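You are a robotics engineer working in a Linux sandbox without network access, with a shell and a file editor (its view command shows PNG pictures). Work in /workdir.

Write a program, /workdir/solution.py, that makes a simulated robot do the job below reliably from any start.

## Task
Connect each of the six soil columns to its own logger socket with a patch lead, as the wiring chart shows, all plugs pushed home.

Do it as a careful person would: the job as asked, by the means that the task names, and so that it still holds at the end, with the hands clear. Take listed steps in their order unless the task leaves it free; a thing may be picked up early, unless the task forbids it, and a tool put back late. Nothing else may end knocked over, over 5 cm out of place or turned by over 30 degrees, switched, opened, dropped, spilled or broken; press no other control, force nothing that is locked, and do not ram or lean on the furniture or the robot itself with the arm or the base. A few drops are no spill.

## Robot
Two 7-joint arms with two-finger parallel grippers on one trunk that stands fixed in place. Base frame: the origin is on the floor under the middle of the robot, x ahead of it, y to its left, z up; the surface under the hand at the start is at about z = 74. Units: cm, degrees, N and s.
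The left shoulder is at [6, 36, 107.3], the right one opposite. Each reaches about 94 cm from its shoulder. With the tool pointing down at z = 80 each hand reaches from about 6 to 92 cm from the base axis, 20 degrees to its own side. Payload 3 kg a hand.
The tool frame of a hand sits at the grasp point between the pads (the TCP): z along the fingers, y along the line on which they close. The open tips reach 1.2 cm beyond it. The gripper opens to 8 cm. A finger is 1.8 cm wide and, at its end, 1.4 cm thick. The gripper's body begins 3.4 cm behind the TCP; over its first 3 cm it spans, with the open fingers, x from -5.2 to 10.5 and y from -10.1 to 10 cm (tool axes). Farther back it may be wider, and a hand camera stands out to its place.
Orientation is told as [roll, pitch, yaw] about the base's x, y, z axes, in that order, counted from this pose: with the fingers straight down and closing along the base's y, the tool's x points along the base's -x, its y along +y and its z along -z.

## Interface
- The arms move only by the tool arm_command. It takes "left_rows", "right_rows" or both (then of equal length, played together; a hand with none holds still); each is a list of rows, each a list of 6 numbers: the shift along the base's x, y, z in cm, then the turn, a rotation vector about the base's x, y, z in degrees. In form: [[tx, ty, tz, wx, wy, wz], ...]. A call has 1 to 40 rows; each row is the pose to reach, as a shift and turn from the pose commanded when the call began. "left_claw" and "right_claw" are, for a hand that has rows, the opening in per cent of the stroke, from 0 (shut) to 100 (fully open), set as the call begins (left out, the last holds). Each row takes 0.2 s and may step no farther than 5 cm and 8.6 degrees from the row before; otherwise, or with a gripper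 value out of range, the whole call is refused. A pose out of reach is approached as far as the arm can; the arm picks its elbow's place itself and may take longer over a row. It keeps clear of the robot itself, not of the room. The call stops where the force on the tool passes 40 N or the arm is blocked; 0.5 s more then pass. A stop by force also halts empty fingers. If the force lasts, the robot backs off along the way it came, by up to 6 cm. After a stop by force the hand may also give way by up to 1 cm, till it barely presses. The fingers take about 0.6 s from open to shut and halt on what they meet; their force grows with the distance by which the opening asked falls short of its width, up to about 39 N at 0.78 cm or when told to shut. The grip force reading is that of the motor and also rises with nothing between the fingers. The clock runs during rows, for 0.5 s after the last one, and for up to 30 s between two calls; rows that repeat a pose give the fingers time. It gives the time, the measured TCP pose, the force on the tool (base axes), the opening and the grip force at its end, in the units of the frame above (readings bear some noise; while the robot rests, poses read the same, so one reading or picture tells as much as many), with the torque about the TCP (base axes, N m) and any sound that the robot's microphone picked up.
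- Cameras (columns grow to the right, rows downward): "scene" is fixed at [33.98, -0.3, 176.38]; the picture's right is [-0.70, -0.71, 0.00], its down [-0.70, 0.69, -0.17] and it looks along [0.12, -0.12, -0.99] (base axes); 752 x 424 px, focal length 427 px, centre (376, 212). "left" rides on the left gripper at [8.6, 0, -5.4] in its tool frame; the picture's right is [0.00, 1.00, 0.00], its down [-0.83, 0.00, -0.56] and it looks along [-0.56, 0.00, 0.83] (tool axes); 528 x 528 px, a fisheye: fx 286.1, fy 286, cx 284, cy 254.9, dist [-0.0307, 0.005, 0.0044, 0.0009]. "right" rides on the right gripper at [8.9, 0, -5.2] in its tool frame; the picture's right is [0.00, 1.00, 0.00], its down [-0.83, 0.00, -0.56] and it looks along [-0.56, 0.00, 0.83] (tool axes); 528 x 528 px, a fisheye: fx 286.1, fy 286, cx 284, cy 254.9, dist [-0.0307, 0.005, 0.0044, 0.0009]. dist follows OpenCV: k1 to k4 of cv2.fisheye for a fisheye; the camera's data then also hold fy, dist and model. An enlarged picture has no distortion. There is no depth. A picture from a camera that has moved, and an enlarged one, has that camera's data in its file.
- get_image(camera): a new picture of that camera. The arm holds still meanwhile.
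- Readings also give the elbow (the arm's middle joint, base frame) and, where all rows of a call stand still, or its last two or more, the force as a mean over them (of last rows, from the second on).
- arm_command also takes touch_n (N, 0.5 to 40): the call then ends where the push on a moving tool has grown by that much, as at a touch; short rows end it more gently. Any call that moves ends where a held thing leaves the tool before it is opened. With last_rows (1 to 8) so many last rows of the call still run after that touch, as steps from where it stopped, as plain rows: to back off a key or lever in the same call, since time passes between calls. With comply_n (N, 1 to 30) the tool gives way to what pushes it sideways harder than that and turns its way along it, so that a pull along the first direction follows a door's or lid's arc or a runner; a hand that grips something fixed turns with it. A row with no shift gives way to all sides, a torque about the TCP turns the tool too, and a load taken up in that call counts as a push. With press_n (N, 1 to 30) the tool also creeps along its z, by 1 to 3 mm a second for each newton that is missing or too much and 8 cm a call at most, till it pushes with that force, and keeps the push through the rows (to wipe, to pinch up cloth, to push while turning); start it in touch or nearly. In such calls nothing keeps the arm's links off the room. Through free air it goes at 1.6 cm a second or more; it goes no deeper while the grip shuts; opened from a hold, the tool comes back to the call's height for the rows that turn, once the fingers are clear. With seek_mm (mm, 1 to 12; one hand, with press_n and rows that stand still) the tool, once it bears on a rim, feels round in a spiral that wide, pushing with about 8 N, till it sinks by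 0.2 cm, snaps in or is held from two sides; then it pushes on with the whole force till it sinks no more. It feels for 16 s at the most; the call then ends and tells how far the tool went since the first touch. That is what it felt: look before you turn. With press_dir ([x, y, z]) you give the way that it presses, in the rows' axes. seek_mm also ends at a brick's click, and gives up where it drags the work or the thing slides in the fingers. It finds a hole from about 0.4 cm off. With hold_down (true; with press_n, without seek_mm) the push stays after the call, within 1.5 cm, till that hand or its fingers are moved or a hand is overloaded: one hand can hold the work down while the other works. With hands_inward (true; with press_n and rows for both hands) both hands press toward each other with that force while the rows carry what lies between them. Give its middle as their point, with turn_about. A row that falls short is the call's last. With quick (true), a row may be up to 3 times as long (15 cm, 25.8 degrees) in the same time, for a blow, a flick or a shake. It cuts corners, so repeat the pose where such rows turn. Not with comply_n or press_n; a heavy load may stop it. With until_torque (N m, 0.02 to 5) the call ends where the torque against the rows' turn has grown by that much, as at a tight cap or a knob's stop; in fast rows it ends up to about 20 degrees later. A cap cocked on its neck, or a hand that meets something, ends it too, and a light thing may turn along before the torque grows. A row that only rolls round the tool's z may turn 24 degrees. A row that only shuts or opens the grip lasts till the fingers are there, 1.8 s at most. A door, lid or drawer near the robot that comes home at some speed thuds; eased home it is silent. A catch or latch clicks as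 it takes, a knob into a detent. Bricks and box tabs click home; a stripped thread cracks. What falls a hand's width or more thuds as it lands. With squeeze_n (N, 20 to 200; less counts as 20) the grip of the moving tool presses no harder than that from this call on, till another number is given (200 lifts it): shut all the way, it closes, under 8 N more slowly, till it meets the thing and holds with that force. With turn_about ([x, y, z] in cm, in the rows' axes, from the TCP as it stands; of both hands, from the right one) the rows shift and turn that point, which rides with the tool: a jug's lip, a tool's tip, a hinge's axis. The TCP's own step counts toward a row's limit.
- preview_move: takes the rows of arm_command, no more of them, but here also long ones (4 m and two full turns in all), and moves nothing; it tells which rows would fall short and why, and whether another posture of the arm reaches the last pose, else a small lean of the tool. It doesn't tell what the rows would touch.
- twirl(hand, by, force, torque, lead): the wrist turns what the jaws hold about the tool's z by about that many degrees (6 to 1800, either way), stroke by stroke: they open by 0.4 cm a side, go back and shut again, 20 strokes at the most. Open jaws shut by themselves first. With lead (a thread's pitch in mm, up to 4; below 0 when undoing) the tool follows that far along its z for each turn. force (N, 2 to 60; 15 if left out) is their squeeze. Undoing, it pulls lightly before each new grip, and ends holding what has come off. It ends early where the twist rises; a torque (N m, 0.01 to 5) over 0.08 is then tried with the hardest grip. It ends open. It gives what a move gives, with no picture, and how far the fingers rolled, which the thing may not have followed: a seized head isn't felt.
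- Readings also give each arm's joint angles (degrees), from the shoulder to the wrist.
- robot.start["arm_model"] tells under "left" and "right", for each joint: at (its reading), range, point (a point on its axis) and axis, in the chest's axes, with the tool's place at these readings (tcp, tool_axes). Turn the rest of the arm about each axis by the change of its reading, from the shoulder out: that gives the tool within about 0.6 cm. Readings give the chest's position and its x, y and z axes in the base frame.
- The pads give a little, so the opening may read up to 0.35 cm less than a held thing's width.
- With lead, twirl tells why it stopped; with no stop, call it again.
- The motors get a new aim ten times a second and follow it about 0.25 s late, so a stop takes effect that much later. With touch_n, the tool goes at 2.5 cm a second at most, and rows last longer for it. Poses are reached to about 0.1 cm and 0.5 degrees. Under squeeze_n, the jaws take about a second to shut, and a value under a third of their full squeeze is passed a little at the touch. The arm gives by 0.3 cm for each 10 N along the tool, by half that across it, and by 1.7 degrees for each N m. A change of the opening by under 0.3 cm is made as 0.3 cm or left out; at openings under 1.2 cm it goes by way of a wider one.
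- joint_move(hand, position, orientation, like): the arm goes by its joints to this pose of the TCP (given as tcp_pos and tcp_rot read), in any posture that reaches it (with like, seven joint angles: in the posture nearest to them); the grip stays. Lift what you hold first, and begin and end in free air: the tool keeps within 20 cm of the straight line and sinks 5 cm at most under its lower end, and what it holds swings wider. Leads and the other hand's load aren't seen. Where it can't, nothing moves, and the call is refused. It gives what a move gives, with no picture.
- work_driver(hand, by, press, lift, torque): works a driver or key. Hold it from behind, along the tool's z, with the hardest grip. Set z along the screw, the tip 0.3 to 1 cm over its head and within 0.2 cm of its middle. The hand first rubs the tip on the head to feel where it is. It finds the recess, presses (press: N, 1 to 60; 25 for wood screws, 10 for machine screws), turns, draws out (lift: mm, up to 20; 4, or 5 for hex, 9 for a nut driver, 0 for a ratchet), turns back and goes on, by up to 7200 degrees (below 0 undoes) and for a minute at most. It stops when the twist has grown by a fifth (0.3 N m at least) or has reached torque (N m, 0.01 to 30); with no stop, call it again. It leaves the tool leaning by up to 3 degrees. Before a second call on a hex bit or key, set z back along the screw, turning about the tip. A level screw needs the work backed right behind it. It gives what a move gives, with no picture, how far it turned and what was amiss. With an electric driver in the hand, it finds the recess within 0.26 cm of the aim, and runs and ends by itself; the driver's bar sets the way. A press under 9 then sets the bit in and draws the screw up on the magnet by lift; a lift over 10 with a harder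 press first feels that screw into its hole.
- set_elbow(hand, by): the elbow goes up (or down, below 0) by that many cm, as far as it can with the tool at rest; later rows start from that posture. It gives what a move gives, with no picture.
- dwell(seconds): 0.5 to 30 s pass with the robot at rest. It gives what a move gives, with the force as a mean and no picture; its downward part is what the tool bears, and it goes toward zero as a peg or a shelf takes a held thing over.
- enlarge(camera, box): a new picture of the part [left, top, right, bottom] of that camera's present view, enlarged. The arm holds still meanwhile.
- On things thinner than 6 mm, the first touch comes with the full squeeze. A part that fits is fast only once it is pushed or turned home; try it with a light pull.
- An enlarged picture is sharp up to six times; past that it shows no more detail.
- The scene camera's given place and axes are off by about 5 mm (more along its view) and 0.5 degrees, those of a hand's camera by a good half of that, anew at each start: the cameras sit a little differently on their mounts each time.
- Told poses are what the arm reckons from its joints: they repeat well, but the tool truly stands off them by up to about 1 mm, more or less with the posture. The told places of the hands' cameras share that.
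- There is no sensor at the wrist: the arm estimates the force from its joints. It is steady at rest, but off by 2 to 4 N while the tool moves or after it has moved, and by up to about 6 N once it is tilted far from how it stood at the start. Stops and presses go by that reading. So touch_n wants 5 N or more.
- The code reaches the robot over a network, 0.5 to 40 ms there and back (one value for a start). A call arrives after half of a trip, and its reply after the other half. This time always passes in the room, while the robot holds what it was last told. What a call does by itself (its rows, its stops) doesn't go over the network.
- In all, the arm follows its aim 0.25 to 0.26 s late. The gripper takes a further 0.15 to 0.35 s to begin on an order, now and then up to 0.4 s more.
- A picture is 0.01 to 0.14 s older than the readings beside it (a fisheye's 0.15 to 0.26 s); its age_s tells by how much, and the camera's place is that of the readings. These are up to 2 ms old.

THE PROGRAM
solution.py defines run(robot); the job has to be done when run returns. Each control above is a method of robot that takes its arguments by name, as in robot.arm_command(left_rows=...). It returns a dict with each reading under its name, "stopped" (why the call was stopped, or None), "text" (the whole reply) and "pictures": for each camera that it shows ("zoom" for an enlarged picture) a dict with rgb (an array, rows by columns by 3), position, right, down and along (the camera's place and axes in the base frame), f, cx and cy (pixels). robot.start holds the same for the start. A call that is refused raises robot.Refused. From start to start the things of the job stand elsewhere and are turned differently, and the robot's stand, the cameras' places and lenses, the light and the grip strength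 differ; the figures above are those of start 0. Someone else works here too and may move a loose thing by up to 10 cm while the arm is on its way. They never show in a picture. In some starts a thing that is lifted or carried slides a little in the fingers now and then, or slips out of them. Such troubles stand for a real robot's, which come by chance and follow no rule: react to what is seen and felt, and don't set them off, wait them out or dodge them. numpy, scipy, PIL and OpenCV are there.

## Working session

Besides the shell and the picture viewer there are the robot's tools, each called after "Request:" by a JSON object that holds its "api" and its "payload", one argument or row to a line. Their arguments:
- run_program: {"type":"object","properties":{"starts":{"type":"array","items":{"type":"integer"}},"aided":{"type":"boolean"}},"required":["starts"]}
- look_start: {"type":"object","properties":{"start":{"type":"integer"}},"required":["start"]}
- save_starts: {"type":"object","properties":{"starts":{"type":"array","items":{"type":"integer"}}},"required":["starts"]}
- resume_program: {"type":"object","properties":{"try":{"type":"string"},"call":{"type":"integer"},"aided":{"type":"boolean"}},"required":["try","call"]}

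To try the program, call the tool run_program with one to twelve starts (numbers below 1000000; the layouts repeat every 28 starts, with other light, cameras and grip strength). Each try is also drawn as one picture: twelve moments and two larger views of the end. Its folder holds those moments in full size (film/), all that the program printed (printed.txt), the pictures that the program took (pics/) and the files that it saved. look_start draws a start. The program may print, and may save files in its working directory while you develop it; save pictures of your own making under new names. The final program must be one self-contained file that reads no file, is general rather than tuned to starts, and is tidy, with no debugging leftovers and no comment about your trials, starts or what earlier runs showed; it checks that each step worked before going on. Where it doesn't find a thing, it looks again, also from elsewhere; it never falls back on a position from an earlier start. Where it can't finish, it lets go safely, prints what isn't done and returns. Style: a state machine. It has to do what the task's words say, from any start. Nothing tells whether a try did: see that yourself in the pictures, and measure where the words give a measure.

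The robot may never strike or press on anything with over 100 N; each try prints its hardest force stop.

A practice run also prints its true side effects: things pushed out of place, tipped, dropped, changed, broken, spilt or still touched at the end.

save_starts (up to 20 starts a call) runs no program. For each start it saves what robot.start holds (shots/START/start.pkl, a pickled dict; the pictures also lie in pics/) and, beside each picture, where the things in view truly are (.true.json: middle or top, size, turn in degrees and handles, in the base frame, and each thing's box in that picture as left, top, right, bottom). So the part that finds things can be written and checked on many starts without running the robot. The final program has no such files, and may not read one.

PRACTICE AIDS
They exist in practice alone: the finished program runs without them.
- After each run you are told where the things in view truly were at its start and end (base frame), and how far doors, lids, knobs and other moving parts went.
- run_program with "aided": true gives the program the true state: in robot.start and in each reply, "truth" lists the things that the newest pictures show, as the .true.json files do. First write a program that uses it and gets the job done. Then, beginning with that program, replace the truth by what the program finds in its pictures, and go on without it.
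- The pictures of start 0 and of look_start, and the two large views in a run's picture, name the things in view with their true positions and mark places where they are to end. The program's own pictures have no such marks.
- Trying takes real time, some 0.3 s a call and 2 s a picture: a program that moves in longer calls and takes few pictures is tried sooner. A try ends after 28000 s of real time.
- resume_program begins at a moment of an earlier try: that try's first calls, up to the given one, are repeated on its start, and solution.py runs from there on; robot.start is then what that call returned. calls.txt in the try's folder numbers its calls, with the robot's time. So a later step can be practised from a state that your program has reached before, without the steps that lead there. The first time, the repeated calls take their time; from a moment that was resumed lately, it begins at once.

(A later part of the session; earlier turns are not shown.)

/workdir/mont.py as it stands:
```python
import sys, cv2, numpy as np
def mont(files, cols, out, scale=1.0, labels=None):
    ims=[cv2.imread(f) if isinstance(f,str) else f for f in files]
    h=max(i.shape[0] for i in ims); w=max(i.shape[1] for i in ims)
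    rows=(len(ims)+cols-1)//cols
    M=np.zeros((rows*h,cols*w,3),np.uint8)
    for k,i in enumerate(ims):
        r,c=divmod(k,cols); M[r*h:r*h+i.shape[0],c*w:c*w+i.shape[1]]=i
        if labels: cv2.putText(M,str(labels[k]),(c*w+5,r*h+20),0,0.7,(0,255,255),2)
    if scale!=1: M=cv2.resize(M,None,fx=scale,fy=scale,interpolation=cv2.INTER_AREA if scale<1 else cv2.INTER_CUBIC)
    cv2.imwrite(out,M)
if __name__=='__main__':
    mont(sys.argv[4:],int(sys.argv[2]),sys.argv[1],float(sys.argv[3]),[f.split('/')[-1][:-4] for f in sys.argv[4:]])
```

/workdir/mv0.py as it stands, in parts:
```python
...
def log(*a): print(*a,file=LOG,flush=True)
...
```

```bash
mkdir -p /workdir/src; cd /workdir; cat > src/a_base.py <<'E'
"""Wire six soil columns to a logger with patch leads, as the wiring chart shows.

Lengths are in cm, angles in degrees. The rig frame has its origin on the bench under the
middle of the logger's face, u into the rig, v to the left and w up.
"""
from collections import namedtuple

import cv2
import numpy as np
from scipy import ndimage
from scipy.optimize import least_squares, linear_sum_assignment
from scipy.spatial.transform import Rotation

BENCH_Z = 74.0
UP = np.array([0.0, 0.0, 1.0])

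# The rig: logger sockets 1 to 6, then the columns' sockets from left to right.
SOCKET_V = np.array([9.25, 5.55, 1.85, -1.85, -5.55, -9.25, 35.0, 26.5, 18.0, -18.0, -26.5, -35.0])
SOCKET_W = 4.5
LOGGER_SOCKETS, COLUMN_SOCKETS = range(6), range(6, 12)
LOGGER_DEPTH, LOGGER_HALF_WIDTH, LOGGER_HEIGHT = 9.0, 12.0, 9.0
COLUMN_U, COLUMN_RADIUS, COLUMN_HEIGHT, SOIL_HEIGHT = 5.7, 3.3, 16.5, 14.25
SWATCH_U, SWATCH_W, SWATCH_PITCH, CHART_LEAN = 17.7, 10.85, 6.4, 30.0

# A plug, measured from the middle of its square body.
BODY_HALF_LENGTH, BODY_HALF_WIDTH, PIN_LENGTH, BOOT_LENGTH = 1.3, 0.6, 1.4, 1.0
LEAD_LENGTH = 52.0
LEAD_HUES = {"red": 356.0, "orange": 25.0, "yellow": 52.0, "green": 142.0, "blue": 225.0, "purple": 261.0}

# The hand.
FINGER_HALF_WIDTH, FINGER_THICKNESS, FINGER_REACH, FULL_GAP = 0.9, 1.4, 1.18, 8.0
SIDE = {"left": 1, "right": -1}

Pose = namedtuple("Pose", "xyz yaw tilt")
Plug = namedtuple("Plug", "colour xyz yaw score")


class Setback(Exception):
    """A step did not work out; the job goes on from a fresh look at the bench."""


def heading(yaw):
    return np.array([np.cos(np.radians(yaw)), np.sin(np.radians(yaw)), 0.0])


def wrap(angle):
    return (angle + 180.0) % 360.0 - 180.0


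def tool_axes(yaw, tilt, roll=0.0):
    """Tool axes (columns) with the fingers tilted from straight down toward the heading."""
    return Rotation.from_euler("xyz", [roll, -tilt, yaw], degrees=True).as_matrix() * [-1.0, 1.0, -1.0]


def tip_drop(tilt):
    """How far the lowest edge of the fingertips lies under the TCP."""
    return FINGER_REACH * np.cos(np.radians(tilt)) + FINGER_HALF_WIDTH * abs(np.sin(np.radians(tilt)))


class View:
    """A picture with its camera model."""

    def __init__(self, picture, shift=0.0):
        self.rgb = picture["rgb"].astype(np.float32)
        self.position = np.array(picture["position"], float) + shift
        left, _, right = np.linalg.svd(np.array([picture["right"], picture["down"], picture["along"]], float).T)
        self.axes = left @ right
        self.focal = np.array([picture["f"], picture.get("fy", picture["f"])])
        self.centre = np.array([picture["cx"], picture["cy"]])
        self.dist = np.array(picture["dist"]) if picture.get("model") == "fisheye" else None

    def project(self, points):
        local = (np.asarray(points, float) - self.position) @ self.axes
        if self.dist is None:
            return self.centre + self.focal * local[..., :2] / np.maximum(local[..., 2:], 1e-3)
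        radius = np.hypot(local[..., 0], local[..., 1]) + 1e-9
        angle = np.arctan2(radius, local[..., 2])
        bent = angle * np.polyval(np.r_[self.dist[::-1], 1.0], angle ** 2)
        return self.centre + self.focal * local[..., :2] * (bent / radius)[..., None]

    def colours(self, points):
        return sample(self.rgb, self.project(points))


def sample(image, pixels):
    """Interpolated image values at a two-dimensional array of pixel positions; zero outside."""
    pixels = np.clip(pixels, -1e4, 1e4).astype(np.float32)
    return cv2.remap(image, pixels[..., 0], pixels[..., 1], cv2.INTER_LINEAR)


def grid(origin, row_axis, row_span, column_axis, column_span, cell):
    """Points of a plane patch, as an array of rows by columns."""
    rows = np.arange(row_span[0], row_span[1] + cell / 2, cell)
    columns = np.arange(column_span[0], column_span[1] + cell / 2, cell)
    return origin + rows[:, None, None] * row_axis + columns[None, :, None] * column_axis


class Hand:
    """One arm: moves in terms of position, heading and tilt, and takes calibrated pictures."""

    def __init__(self, robot, name):
        self.robot, self.name, self.side = robot, name, SIDE[name]
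        self.mount_error = np.zeros(3)
        self.white = None
        self.yaw = 0.0
        self.read(robot.start)

    def read(self, reply):
        roll, pitch, yaw = reply[self.name + "_tcp_rot"]
        self.xyz = np.array(reply[self.name + "_tcp_pos"], float)
        self.axes = tool_axes(yaw, -pitch, roll)
        self.yaw += wrap(yaw - self.yaw)
        self.tilt = -pitch
        self.gap = reply[self.name + "_finger_gap"]
        self.force = np.array(reply[self.name + "_ft_force"], float)

    @property
    def pose(self):
        return Pose(self.xyz, self.yaw, self.tilt)

    def unwound(self, yaw):
        """The same heading within the range that this arm's wrist can turn through."""
        middle = -85.0 * self.side
        return middle + wrap(yaw - middle)

    def rows_to(self, poses):
        return [[*map(float, pose.xyz - self.xyz),
                 *map(float, Rotation.from_matrix(tool_axes(pose.yaw, pose.tilt) @ self.axes.T).as_rotvec(degrees=True))]
                for pose in poses]

    def path(self, waypoints, step, turn):
        poses, last = [], self.pose
        for goal in waypoints:
            angle = np.hypot(goal.yaw - last.yaw, goal.tilt - last.tilt)
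            count = int(np.ceil(max(np.linalg.norm(goal.xyz - last.xyz) / step, angle / turn, 1e-6)))
            poses += [Pose(*(a + (b - a) * (k + 1) / count for a, b in zip(last, goal))) for k in range(count)]
            last = goal
        return poses

    def command(self, rows, gap=None, **options):
        options[self.name + "_rows"] = rows
        if gap is not None:
            options[self.name + "_claw"] = float(np.clip(100.0 * gap / FULL_GAP, 0.0, 100.0))
        reply = self.robot.arm_command(**options)
        self.read(reply)
        return reply

    def move(self, *waypoints, step=4.0, turn=7.5, gap=None, **options):
        """Pass through the waypoints and come to rest; tell whether the last one was reached."""
        poses = self.path(waypoints, step, turn)
        poses += poses[-1:] * 2
        while poses:
            count = 1
            while count < min(len(poses), 40) and abs(poses[count].yaw - self.yaw) < 140.0:
                count += 1
            if self.command(self.rows_to(poses[:count]), gap, **options)["stopped"]:
                return False
            if np.linalg.norm(self.xyz - poses[count - 1].xyz) > 0.8:
                return False
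            poses = poses[count:]
        return abs(self.yaw - waypoints[-1].yaw) < 3.0

    def go(self, *waypoints, **options):
        if not self.move(*waypoints, **options):
            raise Setback(f"the {self.name} hand did not get to {np.round(waypoints[-1].xyz, 1)}")

    def shifted(self, shift):
        return Pose(self.xyz + shift, self.yaw, self.tilt)

    def set_gap(self, gap):
        self.command([[0.0] * 6] * 6, gap)

    def look(self, box=None):
        if box is None:
            picture = self.robot.get_image(camera=self.name)["pictures"][self.name]
        else:
            picture = self.robot.enlarge(camera=self.name, box=[int(round(b)) for b in box])["pictures"]["zoom"]
        return View(picture, self.axes @ self.mount_error)

    def pixel_of(self, point):
        """Where a point would show in this hand's plain picture now."""
        start = self.robot.start
        roll, pitch, yaw = start[self.name + "_tcp_rot"]
        local = (point - self.xyz) @ self.axes - self.mount_error
        return View(start["pictures"][self.name]).project(
            start[self.name + "_tcp_pos"] + tool_axes(yaw, -pitch, roll) @ local)

    def look_closely(self, point, half_size):
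        """An enlarged picture round a point, half_size pixels of the plain picture to each side."""
        size = self.robot.start["pictures"][self.name]["rgb"].shape[0]
        middle = np.clip(self.pixel_of(point), half_size, size - half_size)
        return self.look(np.r_[middle - half_size, middle + half_size])


def fit_outline(view, image, outline, start, spread, reaches):
    """Fit a model's outline to the places where the image falls off most steeply outward.

    outline(params) gives points on the model's edges and their outward normals in the picture.
    Returns the parameters and the share of the points that lie on an edge.
    """
    params = np.array(start, float)
    for reach in reaches:
        place, normals = outline(params)
        offsets = np.arange(-reach - 3.0, reach + 3.01, 0.5)
        pixels = view.project(place(params))
        profiles = sample(image, pixels[:, None] + offsets[None, :, None] * normals[:, None])
        fall = -ndimage.gaussian_filter1d(profiles, 2.5, axis=1, order=1, mode="nearest")[:, 6:-6]
        offsets = offsets[6:-6]
        best = np.argmax(fall * (1.0 - 0.3 * (offsets / reach) ** 2), axis=1)
        strength = np.maximum(fall[np.arange(len(best)), best], 0.0)
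        weights = np.clip(strength / (0.5 * np.median(strength) + 1e-9), 0.0, 1.0)
        targets = pixels + offsets[best, None] * normals

        def misfit(values):
            return np.sum((view.project(place(values)) - targets) * normals, axis=1)

        params = least_squares(lambda values: np.r_[weights * misfit(values), (values - start) / spread],
                               params, loss="cauchy", f_scale=max(1.0, reach / 6.0)).x
    return params, float(np.mean((np.abs(misfit(params)) < 2.0) & (weights > 0.5)))


def pad_outline(gap):
    """Points (tool frame) on the edges of the black pads as the hand's camera sees them, and outward steps."""
    points, steps = [], []
    for side in (-1.0, 1.0):
        for first, last, outward in (((0.88, 0.1, 0.87), (0.88, 0.75, 0.87), (0.0, 0.0, 1.0)),
                                     ((-0.88, -0.01, 0.7), (-0.88, -0.01, -0.45), (0.0, -1.0, 0.0)),
                                     ((-0.88, 0.1, -0.6), (-0.88, 0.7, -0.6), (0.0, 0.0, -1.0))):
            edge = (np.linspace(first, last, 12) + [0.0, gap / 2, 0.0]) * [1.0, side, 1.0]
            points.append(edge)
            steps.append(np.tile(np.multiply(outward, [1.0, side, 1.0]), (len(edge), 1)))
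    return np.vstack(points), np.vstack(steps)


def measure_mount(hand):
    """Find how far the camera sits off its told place from where it sees the open pads."""
    centre = hand.pixel_of(hand.xyz)
    view = hand.look(np.r_[centre - [160, 100], centre + [160, 80]])
    points, steps = pad_outline(hand.gap)

    def place(error):
        return hand.xyz + (points - error) @ hand.axes.T

    def outline(error):
        normals = view.project(place(error) + 0.05 * steps @ hand.axes.T) - view.project(place(error))
        return place, normals / np.linalg.norm(normals, axis=1, keepdims=True)

    darkness = -view.rgb.mean(axis=2)
    smooth = cv2.GaussianBlur(np.log(8.0 - darkness), (0, 0), 1.5)
    span = np.arange(-0.9, 0.91, 0.075)
    trials = np.stack(np.meshgrid(span, span, span), axis=-1).reshape(-1, 1, 3)
    pixels, normals = view.project(place(trials)), outline(np.zeros(3))[1]
    contrast = np.clip(sample(smooth, pixels + 3 * normals) - sample(smooth, pixels - 3 * normals), -0.8, 0.8)
    rough = trials[np.argmax(contrast.sum(axis=1)), 0]
    error, share = fit_outline(view, darkness, outline, rough, np.full(3, 1.0), (5.0, 3.0))
    return hand.mount_error + error, share
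E
cat > src/b_rig.py <<'E'


class Rig:
    """Where the logger and the columns stand."""

    def __init__(self, origin, yaw):
        self.origin, self.yaw = np.array(origin, float), yaw
        self.axes = np.column_stack([heading(yaw), heading(yaw + 90.0), UP])
        self.inward, self.leftward = self.axes[:, 0], self.axes[:, 1]

    def point(self, u, v, w=0.0):
        return self.origin + self.axes @ [u, v, w]

    def local(self, points):
        return (points - self.origin) @ self.axes

    def socket(self, index):
        return self.point(0.0, SOCKET_V[index], SOCKET_W)

    def pose(self, u, v, w, yaw=0.0, tilt=0.0):
        return Pose(self.point(u, v, w), self.yaw + yaw, tilt)


def hand_hull():
    """Points on the outside of the hand (tool frame), fingers left out."""
    def block(xs, ys, zs):
        return np.stack(np.meshgrid(xs, ys, zs), axis=-1).reshape(-1, 3)

    across = np.linspace(-10.2, 10.2, 18)
    turns = np.radians(np.arange(0, 360, 20))
    return np.vstack([block([-2.0, 0.0, 2.0], across, [-3.4]),
                      block([-2.7, 2.7], across, [-6.0]),
                      block([-3.2, 3.2], across, [-9.5]),
                      block([-5.2, -4.0], np.linspace(-2.2, 2.2, 5), [-4.55, -8.8]),
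                      block([7.0, 8.8, 10.5], [-1.8, 0.0, 1.8], [-4.5, -8.0]),
                      np.column_stack([6.0 * np.cos(turns), 6.0 * np.sin(turns), np.full(len(turns), -11.0)])])


HAND_HULL = hand_hull()


def hand_clearance(rig, pose, plugged, gap=3.0):
    """Least distance between the hand at this pose and the rig with its plugged-in plugs."""
    reach = gap / 2 + FINGER_THICKNESS
    fingers = [(x, y, FINGER_REACH) for x in (-FINGER_HALF_WIDTH, FINGER_HALF_WIDTH) for y in (-reach, 0.0, reach)]
    u, v, w = rig.local(pose.xyz + np.vstack([HAND_HULL, fingers]) @ tool_axes(pose.yaw, pose.tilt).T).T

    def to_block(front, middle, half_width, top):
        gaps = np.array([front - u, np.abs(v - middle) - half_width, w - top])
        return np.where(gaps.max(axis=0) > 0, np.linalg.norm(np.maximum(gaps, 0), axis=0), gaps.max(axis=0))

    distances = [to_block(0.0, 0.0, LOGGER_HALF_WIDTH, LOGGER_HEIGHT), to_block(0.0, 0.0, 39.0, 0.4)]
    for middle in SOCKET_V[COLUMN_SOCKETS]:
        distances.append(to_block(0.0, middle, 1.7, SOCKET_W + 1.7))
        distances.append(np.maximum(np.hypot(u - COLUMN_U, v - middle) - COLUMN_RADIUS, w - COLUMN_HEIGHT))
    distances += [to_block(-4.5, SOCKET_V[index], 0.8, SOCKET_W + 0.6) for index in plugged]
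    return float(np.min(distances))


def find_logger(views):
    """Rough place of the rig from the logger's green top, or None."""
    cell = 0.3
    points = grid(np.array([0.0, 0.0, BENCH_Z + LOGGER_HEIGHT]), heading(0), (30, 105), heading(90), (-60, 60), cell)
    green = np.zeros(points.shape[:2], np.float32)
    for view in views:
        hue, saturation, value = cv2.split(cv2.cvtColor(view.colours(points) / 255.0, cv2.COLOR_RGB2HSV))
        green += (hue > 135) & (hue < 195) & (saturation > 0.3) & (value > 0.12)
    offsets = grid(np.zeros(3), heading(0), (-18, 18), heading(90), (-18, 18), cell)
    best_area, best = 60.0, None
    for yaw in np.arange(-30.0, 30.1, 1.5):
        u, v = offsets @ heading(yaw), np.abs(offsets @ heading(yaw + 90.0))
        top = (u > 0) & (u < LOGGER_DEPTH) & (v < LOGGER_HALF_WIDTH)
        rim = (u > -1.5) & (u < LOGGER_DEPTH + 1.5) & (v < LOGGER_HALF_WIDTH + 1.5)
        area = cv2.filter2D(green, -1, (2.0 * top - rim).astype(np.float32)) * cell ** 2
        index = np.unravel_index(np.argmax(area), area.shape)
        if area[index] > best_area:
            best_area, best = area[index], Rig([*points[index][:2], BENCH_Z], yaw)
    return best


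def find_hole(view, rig, place, reach, ring=(0.36, 0.52)):
    """Pixel of a round dark hole in a plain face within reach of the given place, or None."""
    cell = 0.025
    span = (-reach - 0.6, reach + 0.6)
    points = grid(place, UP, span, rig.leftward, span, cell)
    grey = view.colours(points).mean(axis=2)
    if grey.min() <= 0.0:
        return None
    wide = cv2.GaussianBlur(grey, (0, 0), 0.36 / cell)
    dip = (1.0 - cv2.GaussianBlur(grey, (0, 0), 0.12 / cell) / wide) * (np.linalg.norm(points - place, axis=2) < reach)
    index = np.unravel_index(np.argmax(dip), dip.shape)
    radius = np.linalg.norm(points - points[index], axis=2)
    rim = cv2.GaussianBlur(grey, (0, 0), 0.04 / cell)[(radius > ring[0]) & (radius < ring[1])]
    if dip[index] < 0.12 or rim.std() > 0.09 * rim.mean():
        return None
    weights = np.maximum(0.88 * rim.mean() - grey, 0.0) * (radius < ring[0])
    return view.project(np.tensordot(weights, points, 2) / weights.sum())


def fit_rig(views, rough):
    """Exact place of the rig from the socket holes in close views, or None."""
    dips = []
    for view in views:
        grey = view.rgb.mean(axis=2) + 1.0
        dips.append(np.clip(1.0 - cv2.GaussianBlur(grey, (0, 0), 1.5) / cv2.GaussianBlur(grey, (0, 0), 5.0), 0.0, 0.15))
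    span = np.arange(-2.0, 2.01, 0.1)
    shifts = np.stack(np.meshgrid(span, span, [-0.3, 0.0, 0.3]), axis=-1).reshape(-1, 1, 3)
    best_score, rig = -1.0, rough
    for yaw in rough.yaw + np.arange(-4.5, 4.51, 0.25):
        holes = np.array([Rig(rough.origin, yaw).socket(index) for index in range(12)])
        scores = sum(sample(dip, view.project(holes + shifts)).sum(axis=1) for view, dip in zip(views, dips))
        if scores.max() > best_score:
            best_score, rig = scores.max(), Rig(rough.origin + shifts[np.argmax(scores), 0], yaw)
    for reach in (0.7, 0.4):
        found = [(view, index, find_hole(view, rig, rig.socket(index), reach)) for view in views for index in range(12)
                 if np.linalg.norm(rig.socket(index) - view.position) < 33.0]
        found = [item for item in found if item[2] is not None]
        if len(found) < 10:
            return None

        def misfit(params):
            return np.concatenate([view.project(Rig(params[:3], params[3]).socket(index)) - pixel
                                   for view, index, pixel in found])

        params = least_squares(misfit, np.r_[rig.origin, rig.yaw], loss="soft_l1").x
        rig = Rig(params[:3], params[3])
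    return rig if np.percentile(np.abs(misfit(params)), 80) < 2.0 else None


def bench_colour(view, rig):
    """The bench's colour in this picture; colours are judged relative to it."""
    colours = view.colours(grid(rig.origin, rig.inward, (-28, -2), rig.leftward, (-36, 36), 0.5)).reshape(-1, 3)
    return np.median(colours[colours.min(axis=1) > 25.0], axis=0)


def read_swatches(view, rig):
    """Colours of the chart's six swatches, socket 1 first, and how clearly the faintest one showed."""
    cell = 0.1
    slope = np.sin(np.radians(CHART_LEAN)) * rig.inward + np.cos(np.radians(CHART_LEAN)) * UP
    image = view.colours(grid(rig.point(SWATCH_U, 0.0, SWATCH_W), slope, (-10, 10), -rig.leftward, (-36, 36), cell))
    logs = cv2.GaussianBlur(np.log(image + 10.0), (0, 0), 1.0)
    rises = [np.linalg.norm(np.gradient(logs, axis=axis), axis=2) for axis in (0, 1)]
    flat = cv2.blur(np.hypot(*rises), (15, 21))
    level = cv2.blur(cv2.dilate(rises[0], np.ones((7, 1))), (17, 1))
    upright = cv2.blur(cv2.dilate(rises[1], np.ones((1, 5))), (1, 23))
    frame = np.minimum.reduce([np.roll(level, 19, 0), np.roll(level, -19, 0),
                               np.roll(upright, 13, 1), np.roll(upright, -13, 1)])
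    boxed = np.clip(frame - 1.5 * flat, 0.0, None)
    near = np.minimum(cv2.dilate(boxed, np.ones((9, 9))), 0.04)
    best_score, best = -1.0, None
    for pitch in np.arange(0.8, 1.21, 0.01) * SWATCH_PITCH / cell:
        for rise in np.arange(-10.0, 10.1, 1.0):
            steps = np.round(np.outer(np.arange(6) - 2.5, [rise, pitch])).astype(int)
            score = sum(np.roll(near, tuple(-step), (0, 1)) for step in steps)
            if score.max() > best_score:
                best_score, best = score.max(), np.array(np.unravel_index(np.argmax(score), score.shape)) + steps
    colours, clearness = [], []
    for row, column in np.clip(best, 14, np.array(boxed.shape) - 15):
        window = boxed[row - 7:row + 8, column - 7:column + 8]
        down, right = np.unravel_index(np.argmax(window), window.shape)
        colours.append(np.median(image[row + down - 14:row + down + 1, column + right - 13:column + right], axis=(0, 1)))
        clearness.append(window.max())
    return np.array(colours) / bench_colour(view, rig), min(clearness)


def soil_colour(view, rig, index):
    top = grid(rig.point(COLUMN_U, SOCKET_V[index], SOIL_HEIGHT), rig.inward, (-1.2, 1.2), rig.leftward, (-1.2, 1.2), 0.2)
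    return np.median(view.colours(top), axis=(0, 1)) / bench_colour(view, rig)


def match_soils(soils, swatches):
    """Logger socket for each column's socket, and the margin over the next best pairing."""
    def features(colours):
        logs = np.log(np.asarray(colours) + 0.03)
        logs -= logs.mean(axis=0)
        return logs - 0.6 * logs.mean(axis=1, keepdims=True)

    cost = np.sum((features(soils)[:, None] - features(swatches)[None]) ** 2, axis=2)
    order = linear_sum_assignment(cost)[1]
    margin = min(cost[a, order[b]] + cost[b, order[a]] - cost[a, order[a]] - cost[b, order[b]]
                 for a in range(6) for b in range(a))
    return dict(zip(COLUMN_SOCKETS, map(int, order))), margin
E
cat > src/c_map.py <<'E'


def lead_masks(relative):
    """For each lead, the pixels of its colour in an image given relative to the bench's colour."""
    hue, saturation, value = cv2.split(cv2.cvtColor(relative.astype(np.float32), cv2.COLOR_RGB2HSV))
    gaps = np.abs(wrap(hue[..., None] - np.array(list(LEAD_HUES.values()))))
    coloured = (saturation > 0.25) & (saturation * value > 0.1) & (gaps.min(axis=-1) < 25.0)
    return {colour: coloured & (gaps.argmin(axis=-1) == k) for k, colour in enumerate(LEAD_HUES)}


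class BenchMap:
    """A picture laid flat on the bench in front of the rig, sorted into leads and bare bench."""

    def __init__(self, view, rig, white, u_span, v_span, cell):
        self.view, self.rig, self.cell = view, rig, cell
        self.corner = np.array([u_span[0], v_span[0]])
        self.points = grid(rig.point(0, 0, BODY_HALF_WIDTH), rig.inward, u_span, rig.leftward, v_span, cell)
        relative = cv2.GaussianBlur(view.colours(self.points), (0, 0), 0.04 / cell) / white
        value = relative.max(axis=2)
        self.seen = (value > 0.02) & (rig.local(self.points)[..., 0] < 0.3)
        small = cv2.resize(value, None, fx=cell / 0.4, fy=cell / 0.4, interpolation=cv2.INTER_AREA)
        level = cv2.resize(ndimage.median_filter(small, 13), value.shape[::-1])
        self.leads = {colour: mask & self.seen for colour, mask in lead_masks(relative).items()}
        self.coloured = np.any(list(self.leads.values()), axis=0)
        self.dark = self.seen & (value < 0.4 * level) & (value - relative.min(axis=2) < 0.12)
        self.coloured &= ~self.dark

    def cell_of(self, points):
        """Map positions (column, row) at which the camera shows these points."""
        camera = self.view.position
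        share = (self.points[0, 0, 2] - camera[2]) / (points[..., 2:] - camera[2])
        return ((self.rig.local(camera + share * (points - camera))[..., :2] - self.corner) / self.cell)[..., ::-1]

    def stamp(self, image, points, value, origin=0.0):
        """Fill the outline of a convex thing as it shows in the map."""
        corners = np.round((self.cell_of(points) - origin) * 16).astype(np.int32)
        cv2.fillConvexPoly(image, cv2.convexHull(corners), value, shift=4)

    def plugs(self, colour):
        """The plugs of this colour that lie in the map, best match first."""
        own = self.leads[colour] & ~self.dark
        depth = ndimage.distance_transform_edt(cv2.morphologyEx(own.astype(np.uint8), cv2.MORPH_CLOSE, np.ones((3, 3))))
        found = []
        for _ in range(8):
            index = np.unravel_index(np.argmax(depth), depth.shape)
            if depth[index] * self.cell < 0.36:
                break
            depth[np.linalg.norm(self.points - self.points[index], axis=2) < 1.6] = 0.0
            found.append(self.match_plug(colour, own, index))
        best = []
        for plug in sorted(found, key=lambda plug: -plug.score):
            if plug.score > 0.55 and all(np.linalg.norm(plug.xyz - other.xyz) > 1.1 for other in best):
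                best.append(plug)
        return best

    def match_plug(self, colour, own, index):
        half, slack = int(2.9 / self.cell), int(1.3 / self.cell)
        size = half + slack
        hidden = self.coloured & ~own
        layers = [np.where(own, 1.0, np.where(hidden, 0.2, -1.0)),
                  np.where(self.dark, 1.0, np.where(hidden, 0.2, -0.5)),
                  own * 1.0]
        layers = [np.pad(layer, size)[index[0]:index[0] + 2 * size + 1, index[1]:index[1] + 2 * size + 1]
                  .astype(np.float32) for layer in layers]
        middle, origin = self.points[index], np.array(index[::-1]) - half

        def trial(yaw):
            body, boot, halo = np.zeros((3, 2 * half + 1, 2 * half + 1), np.float32)
            self.stamp(halo, box_corners(middle, yaw, (-1.55, 1.7), 0.95, 0.6), 1.0, origin)
            self.stamp(boot, box_corners(middle, yaw, (-2.2, -1.35), 0.22, 0.22), 1.0, origin)
            self.stamp(body, box_corners(middle, yaw, (-1.25, 1.25), 0.53, 0.53), 1.0, origin)
            boot, halo = boot * (1 - body), halo * (1 - body) * (1 - boot)
            scores = sum(weight * cv2.matchTemplate(layer, kernel, cv2.TM_CCORR) / max(kernel.sum(), 1.0)
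                         for weight, layer, kernel in zip((0.75, 0.25, -0.5), layers, (body, boot, halo)))
            row, column = np.unravel_index(np.argmax(scores), scores.shape)
            shift = ((row - slack) * self.rig.inward + (column - slack) * self.rig.leftward) * self.cell
            return Plug(colour, middle + shift, wrap(yaw), float(scores[row, column]))

        rough = max(map(trial, np.arange(0.0, 360.0, 10.0)), key=lambda plug: plug.score)
        return max(map(trial, rough.yaw + np.arange(-8.0, 8.1, 1.0)), key=lambda plug: plug.score)


def box_corners(middle, yaw, along, half_width, half_height):
    return np.array([middle + a * heading(yaw) + b * heading(yaw + 90.0) + c * UP
                     for a in along for b in (-half_width, half_width) for c in (-half_height, half_height)])
E
cat > t7.py <<'E'
import pickle, json, time, sys
exec(''.join(open(f'src/{n}.py').read() for n in ('a_base','b_rig','c_map')))
from mont import mont
ims=[]
for i in range(30):
    s=pickle.load(open(f'shots/{i}/start.pkl','rb')); t0=time.time()
    views=[View(s['pictures'][n]) for n in ('left','right')]
    rig=find_logger(views); rig=Rig(rig.origin+[0.25,0,0],0)
    sw=[read_swatches(v,rig) for v in views]
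    soils=[soil_colour(views[k>8],rig,k) for k in COLUMN_SOCKETS]
    b=max(sw,key=lambda a:a[1]); m=match_soils(soils,b[0])
    T={}
    for c in ('scene','left','right'):
        for t in json.load(open(f'shots/{i}/pics/000_{c}.true.json'))['things']:
            if 'plug' in t['name']: T[tuple(t['centre'])]=t['name'].split()[0]
    out=[]
    for v,cols in zip(views,(('red','green','purple'),('yellow','blue','orange'))):
        M=BenchMap(v,rig,bench_colour(v,rig),(-31,0),(-40,40),0.1)
        for c in cols:
            for p in M.plugs(c):
                e=min([np.linalg.norm(p.xyz+0.2*heading(p.yaw)-k) for k,n in T.items() if n==c] or [0])
                out.append(f'{c[0]}{p.score:.2f}'+(f'!{e:.1f}' if e>1 else '')+(f'@{p.yaw:.0f}' if abs(abs(p.yaw)-90)>45 or (p.yaw>0)==(c in('red','green','purple')) else ''))
    print(i,[round(float(a[1]),3) for a in sw],list(m[0].values()),round(m[1],2),' '.join(out),round(time.time()-t0,1))
E
python3 t7.py
```

```text
0 [0.041, 0.0] [2, 0, 4, 1, 5, 3] 0.19 r0.74 g0.62 g0.57 p0.72 p0.66 y0.78 y0.78 b0.84 b0.80 o0.71 o0.70 3.7
1 [0.0, 0.0] [0, 1, 4, 2, 3, 5] 0.07 r0.83 r0.82 g0.67 g0.64 p0.70 p0.66 y0.74 y0.73 b0.74 b0.73 o0.70 o0.67 4.3
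2 [0.0, 0.0] [4, 1, 2, 0, 3, 5] 0.0 r0.84 r0.82 g0.67 g0.67 p0.69 p0.64 y0.69 y0.67 b0.68 b0.65 o0.61 o0.61 3.7
3 [0.0, 0.036] [4, 0, 2, 1, 3, 5] 0.0 r0.77 r0.72 g0.65 g0.61 p0.64 p0.61 y0.80 y0.78 b0.78 b0.76 o0.78 o0.74 4.1
4 [0.0, 0.056] [1, 5, 0, 4, 2, 3] 0.0 r0.84 r0.83 g0.61 g0.61 p0.69 p0.68 y0.83 y0.82 b0.80 b0.79 o0.78 o0.76 3.2
5 [0.0, 0.0] [0, 1, 5, 3, 4, 2] 0.04 r0.79 r0.79 g0.56 p0.73 p0.68 y0.79 y0.76 b0.80 b0.77 o0.71 o0.69 3.2
6 [0.0, 0.034] [2, 0, 4, 5, 1, 3] 0.0 r0.65 r0.64 p0.57 p0.56 y0.80 y0.77 b0.83 b0.74 o0.76 o0.75 2.9
7 [0.0, 0.0] [2, 4, 0, 3, 1, 5] 0.07 r0.69 r0.66 p0.62 p0.60 y0.72 y0.66 b0.78 b0.77 o0.79 o0.77 3.9
8 [0.017, 0.0] [3, 1, 2, 0, 4, 5] 0.0 r0.76 r0.72 g0.60 g0.56 p0.68 p0.63 y0.80 y0.74 b0.76 b0.74 o0.61 o0.55 3.9
9 [0.0, 0.011] [2, 5, 1, 4, 0, 3] 0.0 r0.72 r0.72 g0.61 g0.55 p0.59 p0.57 y0.81 y0.79 b0.78 b0.78 o0.84 o0.79 3.5
10 [0.0, 0.042] [0, 4, 2, 5, 3, 1] 0.0 r0.68 g0.63 g0.62 p0.65 p0.61 y0.85 y0.85 b0.84 b0.82 o0.75 o0.68 3.8
11 [0.02, 0.0] [4, 0, 1, 2, 5, 3] 0.0 r0.85 r0.81 g0.69 g0.66 p0.71 p0.69 y0.73 y0.71 b0.71 b0.69 o0.73 o0.71 4.2
12 [0.0, 0.047] [2, 4, 1, 0, 5, 3] 0.06 r0.75 r0.73 p0.71 p0.68 y0.77 y0.76 b0.70 b0.65 o0.75 o0.73 3.7
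13 [0.02, 0.037] [3, 0, 1, 5, 2, 4] 0.0 r0.75 r0.73 p0.67 p0.65 y0.75 y0.73 b0.76 b0.76 o0.71 o0.67 3.7
14 [0.0, 0.0] [3, 1, 2, 0, 4, 5] 0.0 r0.84 r0.84 g0.63 g0.62 p0.69 p0.69 y0.80 y0.79 b0.79 b0.77 o0.75 o0.74 4.2
15 [0.039, 0.0] [4, 1, 2, 0, 3, 5] 0.0 r0.82 r0.78 g0.73 g0.72 p0.72 p0.71 y0.70 y0.70 b0.71 b0.70 o0.66 o0.62 3.9
16 [0.0, 0.0] [2, 4, 0, 3, 1, 5] 0.0 r0.75 r0.72 g0.63 g0.62 p0.65 p0.63 y0.69 y0.68 b0.68 b0.65 o0.62 o0.60 3.4
17 [0.0, 0.032] [3, 1, 0, 2, 4, 5] 0.0 r0.77 r0.70 g0.59 p0.63 y0.83 y0.56 b0.77 b0.77 o0.81 o0.79 3.1
18 [0.0, 0.0] [2, 1, 0, 3, 4, 5] 0.07 r0.78 r0.77 g0.69 g0.64 p0.60 p0.60 y0.75 y0.72 b0.71 b0.71 o0.74 o0.69 3.2
19 [0.0, 0.02] [3, 0, 4, 1, 5, 2] 0.0 r0.78 r0.76 g0.59 g0.57 p0.68 p0.68 y0.76 y0.73 b0.77 b0.74 o0.74 o0.69 3.5
20 [0.0, 0.0] [5, 0, 4, 1, 2, 3] 0.05 r0.75 r0.74 g0.62 g0.55 p0.70 p0.68 y0.82 b0.79 b0.78 o0.80 o0.76 4.0
21 [0.0, 0.0] [4, 2, 0, 1, 3, 5] 0.0 r0.76 r0.76 p0.63 p0.62 y0.76 y0.69 b0.74 o0.70 o0.68 3.5
22 [0.0, 0.0] [1, 5, 0, 4, 2, 3] 0.0 r0.77 r0.75 g0.74 g0.67 p0.67 p0.66 y0.71 y0.69 b0.69 b0.62 o0.70 o0.66 3.8
23 [0.0, 0.035] [2, 0, 1, 5, 3, 4] 0.0 r0.80 r0.75 g0.68 g0.66 p0.73 p0.72 y0.79 y0.75 b0.78 b0.78 o0.71 o0.69 4.2
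24 [0.03, 0.044] [4, 2, 3, 1, 5, 0] 0.0 r0.78 r0.78 g0.67 g0.66 p0.66 p0.65 y0.78 y0.74 b0.79 b0.78 o0.70 o0.68 3.9
25 [0.0, 0.029] [3, 2, 5, 1, 4, 0] 0.0 r0.69 r0.67 g0.66 g0.62 p0.68 p0.58 y0.79 y0.74 b0.76 b0.74 o0.71 o0.70 3.8
26 [0.0, 0.038] [2, 4, 0, 5, 3, 1] 0.03 r0.75 r0.64 p0.56 y0.70 y0.66 b0.70 b0.67 o0.63 o0.61 4.0
27 [0.006, 0.0] [4, 1, 2, 0, 3, 5] 0.0 r0.79 r0.78 g0.69 g0.68 p0.62 p0.59 y0.72 y0.72 b0.69 b0.68 o0.70 o0.68 4.2
28 [0.039, 0.025] [5, 2, 3, 1, 4, 0] 0.0 r0.83 r0.83 g0.71 g0.65 p0.78 p0.74 y0.74 y0.74 b0.79 b0.77 o0.66 o0.64 3.4
29 [0.0, 0.031] [4, 1, 2, 0, 3, 5] 0.0 r0.79 r0.79 g0.56 g0.55 p0.67 p0.63 y0.76 y0.75 b0.71 b0.70 o0.72 o0.70 4.1
```

```bash
cd /workdir && ls && wc -l src/* && cat src/a_base.py
```

```text
ba0.pkl
lib0.py
mont.py
mv0.py
pics
rig.pkl
runs
shots
solution.py
src
start0
t1.py
t2.py
t3.py
t4.py
t5.py
t6.py
t7.py
v
  256 src/a_base.py
  182 src/b_rig.py
   85 src/c_map.py
  523 total
"""Wire six soil columns to a logger with patch leads, as the wiring chart shows.

Lengths are in cm, angles in degrees. The rig frame has its origin on the bench under the
middle of the logger's face, u into the rig, v to the left and w up.
"""
from collections import namedtuple

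import cv2
import numpy as np
from scipy import ndimage
from scipy.optimize import least_squares, linear_sum_assignment
from scipy.spatial.transform import Rotation

BENCH_Z = 74.0
UP = np.array([0.0, 0.0, 1.0])

# The rig: logger sockets 1 to 6, then the columns' sockets from left to right.
SOCKET_V = np.array([9.25, 5.55, 1.85, -1.85, -5.55, -9.25, 35.0, 26.5, 18.0, -18.0, -26.5, -35.0])
SOCKET_W = 4.5
LOGGER_SOCKETS, COLUMN_SOCKETS = range(6), range(6, 12)
LOGGER_DEPTH, LOGGER_HALF_WIDTH, LOGGER_HEIGHT = 9.0, 12.0, 9.0
COLUMN_U, COLUMN_RADIUS, COLUMN_HEIGHT, SOIL_HEIGHT = 5.7, 3.3, 16.5, 14.25
SWATCH_U, SWATCH_W, SWATCH_PITCH, CHART_LEAN = 17.7, 10.85, 6.4, 30.0

# A plug, measured from the middle of its square body.
BODY_HALF_LENGTH, BODY_HALF_WIDTH, PIN_LENGTH, BOOT_LENGTH = 1.3, 0.6, 1.4, 1.0
LEAD_LENGTH = 52.0
LEAD_HUES = {"red": 356.0, "orange": 25.0, "yellow": 52.0, "green": 142.0, "blue": 225.0, "purple": 261.0}

# The hand.
FINGER_HALF_WIDTH, FINGER_THICKNESS, FINGER_REACH, FULL_GAP = 0.9, 1.4, 1.18, 8.0
SIDE = {"left": 1, "right": -1}

Pose = namedtuple("Pose", "xyz yaw tilt")
Plug = namedtuple("Plug", "colour xyz yaw score")


class Setback(Exception):
    """A step did not work out; the job goes on from a fresh look at the bench."""


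def heading(yaw):
    return np.array([np.cos(np.radians(yaw)), np.sin(np.radians(yaw)), 0.0])


def wrap(angle):
    return (angle + 180.0) % 360.0 - 180.0


def tool_axes(yaw, tilt, roll=0.0):
    """Tool axes (columns) with the fingers tilted from straight down toward the heading."""
    return Rotation.from_euler("xyz", [roll, -tilt, yaw], degrees=True).as_matrix() * [-1.0, 1.0, -1.0]


def tip_drop(tilt):
    """How far the lowest edge of the fingertips lies under the TCP."""
    return FINGER_REACH * np.cos(np.radians(tilt)) + FINGER_HALF_WIDTH * abs(np.sin(np.radians(tilt)))


class View:
    """A picture with its camera model."""

    def __init__(self, picture, shift=0.0):
        self.rgb = picture["rgb"].astype(np.float32)
        self.position = np.array(picture["position"], float) + shift
        left, _, right = np.linalg.svd(np.array([picture["right"], picture["down"], picture["along"]], float).T)
        self.axes = left @ right
        self.focal = np.array([picture["f"], picture.get("fy", picture["f"])])
        self.centre = np.array([picture["cx"], picture["cy"]])
        self.dist = np.array(picture["dist"]) if picture.get("model") == "fisheye" else None

    def project(self, points):
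        local = (np.asarray(points, float) - self.position) @ self.axes
        if self.dist is None:
            return self.centre + self.focal * local[..., :2] / np.maximum(local[..., 2:], 1e-3)
        radius = np.hypot(local[..., 0], local[..., 1]) + 1e-9
        angle = np.arctan2(radius, local[..., 2])
        bent = angle * np.polyval(np.r_[self.dist[::-1], 1.0], angle ** 2)
        return self.centre + self.focal * local[..., :2] * (bent / radius)[..., None]

    def colours(self, points):
        return sample(self.rgb, self.project(points))


def sample(image, pixels):
    """Interpolated image values at a two-dimensional array of pixel positions; zero outside."""
    pixels = np.clip(pixels, -1e4, 1e4).astype(np.float32)
    return cv2.remap(image, pixels[..., 0], pixels[..., 1], cv2.INTER_LINEAR)


def grid(origin, row_axis, row_span, column_axis, column_span, cell):
    """Points of a plane patch, as an array of rows by columns."""
    rows = np.arange(row_span[0], row_span[1] + cell / 2, cell)
    columns = np.arange(column_span[0], column_span[1] + cell / 2, cell)
    return origin + rows[:, None, None] * row_axis + columns[None, :, None] * column_axis


class Hand:
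    """One arm: moves in terms of position, heading and tilt, and takes calibrated pictures."""

    def __init__(self, robot, name):
        self.robot, self.name, self.side = robot, name, SIDE[name]
        self.mount_error = np.zeros(3)
        self.white = None
        self.yaw = 0.0
        self.read(robot.start)

    def read(self, reply):
        roll, pitch, yaw = reply[self.name + "_tcp_rot"]
        self.xyz = np.array(reply[self.name + "_tcp_pos"], float)
        self.axes = tool_axes(yaw, -pitch, roll)
        self.yaw += wrap(yaw - self.yaw)
        self.tilt = -pitch
        self.gap = reply[self.name + "_finger_gap"]
        self.force = np.array(reply[self.name + "_ft_force"], float)

    @property
    def pose(self):
        return Pose(self.xyz, self.yaw, self.tilt)

    def unwound(self, yaw):
        """The same heading within the range that this arm's wrist can turn through."""
        middle = -85.0 * self.side
        return middle + wrap(yaw - middle)

    def rows_to(self, poses):
        return [[*map(float, pose.xyz - self.xyz),
                 *map(float, Rotation.from_matrix(tool_axes(pose.yaw, pose.tilt) @ self.axes.T).as_rotvec(degrees=True))]
                for pose in poses]

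    def path(self, waypoints, step, turn):
        poses, last = [], self.pose
        for goal in waypoints:
            angle = np.hypot(goal.yaw - last.yaw, goal.tilt - last.tilt)
            count = int(np.ceil(max(np.linalg.norm(goal.xyz - last.xyz) / step, angle / turn, 1e-6)))
            poses += [Pose(*(a + (b - a) * (k + 1) / count for a, b in zip(last, goal))) for k in range(count)]
            last = goal
        return poses

    def command(self, rows, gap=None, **options):
        options[self.name + "_rows"] = rows
        if gap is not None:
            options[self.name + "_claw"] = float(np.clip(100.0 * gap / FULL_GAP, 0.0, 100.0))
        reply = self.robot.arm_command(**options)
        self.read(reply)
        return reply

    def move(self, *waypoints, step=4.0, turn=7.5, gap=None, **options):
        """Pass through the waypoints and come to rest; tell whether the last one was reached."""
        poses = self.path(waypoints, step, turn)
        poses += poses[-1:] * 2
        while poses:
            count = 1
            while count < min(len(poses), 40) and abs(poses[count].yaw - self.yaw) < 140.0:
                count += 1
            if self.command(self.rows_to(poses[:count]), gap, **options)["stopped"]:
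                return False
            if np.linalg.norm(self.xyz - poses[count - 1].xyz) > 0.8:
                return False
            poses = poses[count:]
        return abs(self.yaw - waypoints[-1].yaw) < 3.0

    def go(self, *waypoints, **options):
        if not self.move(*waypoints, **options):
            raise Setback(f"the {self.name} hand did not get to {np.round(waypoints[-1].xyz, 1)}")

    def shifted(self, shift):
        return Pose(self.xyz + shift, self.yaw, self.tilt)

    def set_gap(self, gap):
        self.command([[0.0] * 6] * 6, gap)

    def look(self, box=None):
        if box is None:
            picture = self.robot.get_image(camera=self.name)["pictures"][self.name]
        else:
            picture = self.robot.enlarge(camera=self.name, box=[int(round(b)) for b in box])["pictures"]["zoom"]
        return View(picture, self.axes @ self.mount_error)

    def pixel_of(self, point):
        """Where a point would show in this hand's plain picture now."""
        start = self.robot.start
        roll, pitch, yaw = start[self.name + "_tcp_rot"]
        local = (point - self.xyz) @ self.axes - self.mount_error
        return View(start["pictures"][self.name]).project(
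            start[self.name + "_tcp_pos"] + tool_axes(yaw, -pitch, roll) @ local)

    def look_closely(self, point, half_size):
        """An enlarged picture round a point, half_size pixels of the plain picture to each side."""
        size = self.robot.start["pictures"][self.name]["rgb"].shape[0]
        middle = np.clip(self.pixel_of(point), half_size, size - half_size)
        return self.look(np.r_[middle - half_size, middle + half_size])


def fit_outline(view, image, outline, start, spread, reaches):
    """Fit a model's outline to the places where the image falls off most steeply outward.

    outline(params) gives points on the model's edges and their outward normals in the picture.
    Returns the parameters and the share of the points that lie on an edge.
    """
    params = np.array(start, float)
    for reach in reaches:
        place, normals = outline(params)
        offsets = np.arange(-reach - 3.0, reach + 3.01, 0.5)
        pixels = view.project(place(params))
        profiles = sample(image, pixels[:, None] + offsets[None, :, None] * normals[:, None])
        fall = -ndimage.gaussian_filter1d(profiles, 2.5, axis=1, order=1, mode="nearest")[:, 6:-6]
        offsets = offsets[6:-6]
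        best = np.argmax(fall * (1.0 - 0.3 * (offsets / reach) ** 2), axis=1)
        strength = np.maximum(fall[np.arange(len(best)), best], 0.0)
        weights = np.clip(strength / (0.5 * np.median(strength) + 1e-9), 0.0, 1.0)
        targets = pixels + offsets[best, None] * normals

        def misfit(values):
            return np.sum((view.project(place(values)) - targets) * normals, axis=1)

        params = least_squares(lambda values: np.r_[weights * misfit(values), (values - start) / spread],
                               params, loss="cauchy", f_scale=max(1.0, reach / 6.0)).x
    return params, float(np.mean((np.abs(misfit(params)) < 2.0) & (weights > 0.5)))


def pad_outline(gap):
    """Points (tool frame) on the edges of the black pads as the hand's camera sees them, and outward steps."""
    points, steps = [], []
    for side in (-1.0, 1.0):
        for first, last, outward in (((0.88, 0.1, 0.87), (0.88, 0.75, 0.87), (0.0, 0.0, 1.0)),
                                     ((-0.88, -0.01, 0.7), (-0.88, -0.01, -0.45), (0.0, -1.0, 0.0)),
                                     ((-0.88, 0.1, -0.6), (-0.88, 0.7, -0.6), (0.0, 0.0, -1.0))):
            edge = (np.linspace(first, last, 12) + [0.0, gap / 2, 0.0]) * [1.0, side, 1.0]
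            points.append(edge)
            steps.append(np.tile(np.multiply(outward, [1.0, side, 1.0]), (len(edge), 1)))
    return np.vstack(points), np.vstack(steps)


def measure_mount(hand):
    """Find how far the camera sits off its told place from where it sees the open pads."""
    centre = hand.pixel_of(hand.xyz)
    view = hand.look(np.r_[centre - [160, 100], centre + [160, 80]])
    points, steps = pad_outline(hand.gap)

    def place(error):
        return hand.xyz + (points - error) @ hand.axes.T

    def outline(error):
        normals = view.project(place(error) + 0.05 * steps @ hand.axes.T) - view.project(place(error))
        return place, normals / np.linalg.norm(normals, axis=1, keepdims=True)

    darkness = -view.rgb.mean(axis=2)
    smooth = cv2.GaussianBlur(np.log(8.0 - darkness), (0, 0), 1.5)
    span = np.arange(-0.9, 0.91, 0.075)
    trials = np.stack(np.meshgrid(span, span, span), axis=-1).reshape(-1, 1, 3)
    pixels, normals = view.project(place(trials)), outline(np.zeros(3))[1]
    contrast = np.clip(sample(smooth, pixels + 3 * normals) - sample(smooth, pixels - 3 * normals), -0.8, 0.8)
    rough = trials[np.argmax(contrast.sum(axis=1)), 0]
    error, share = fit_outline(view, darkness, outline, rough, np.full(3, 1.0), (5.0, 3.0))
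    return hand.mount_error + error, share
```

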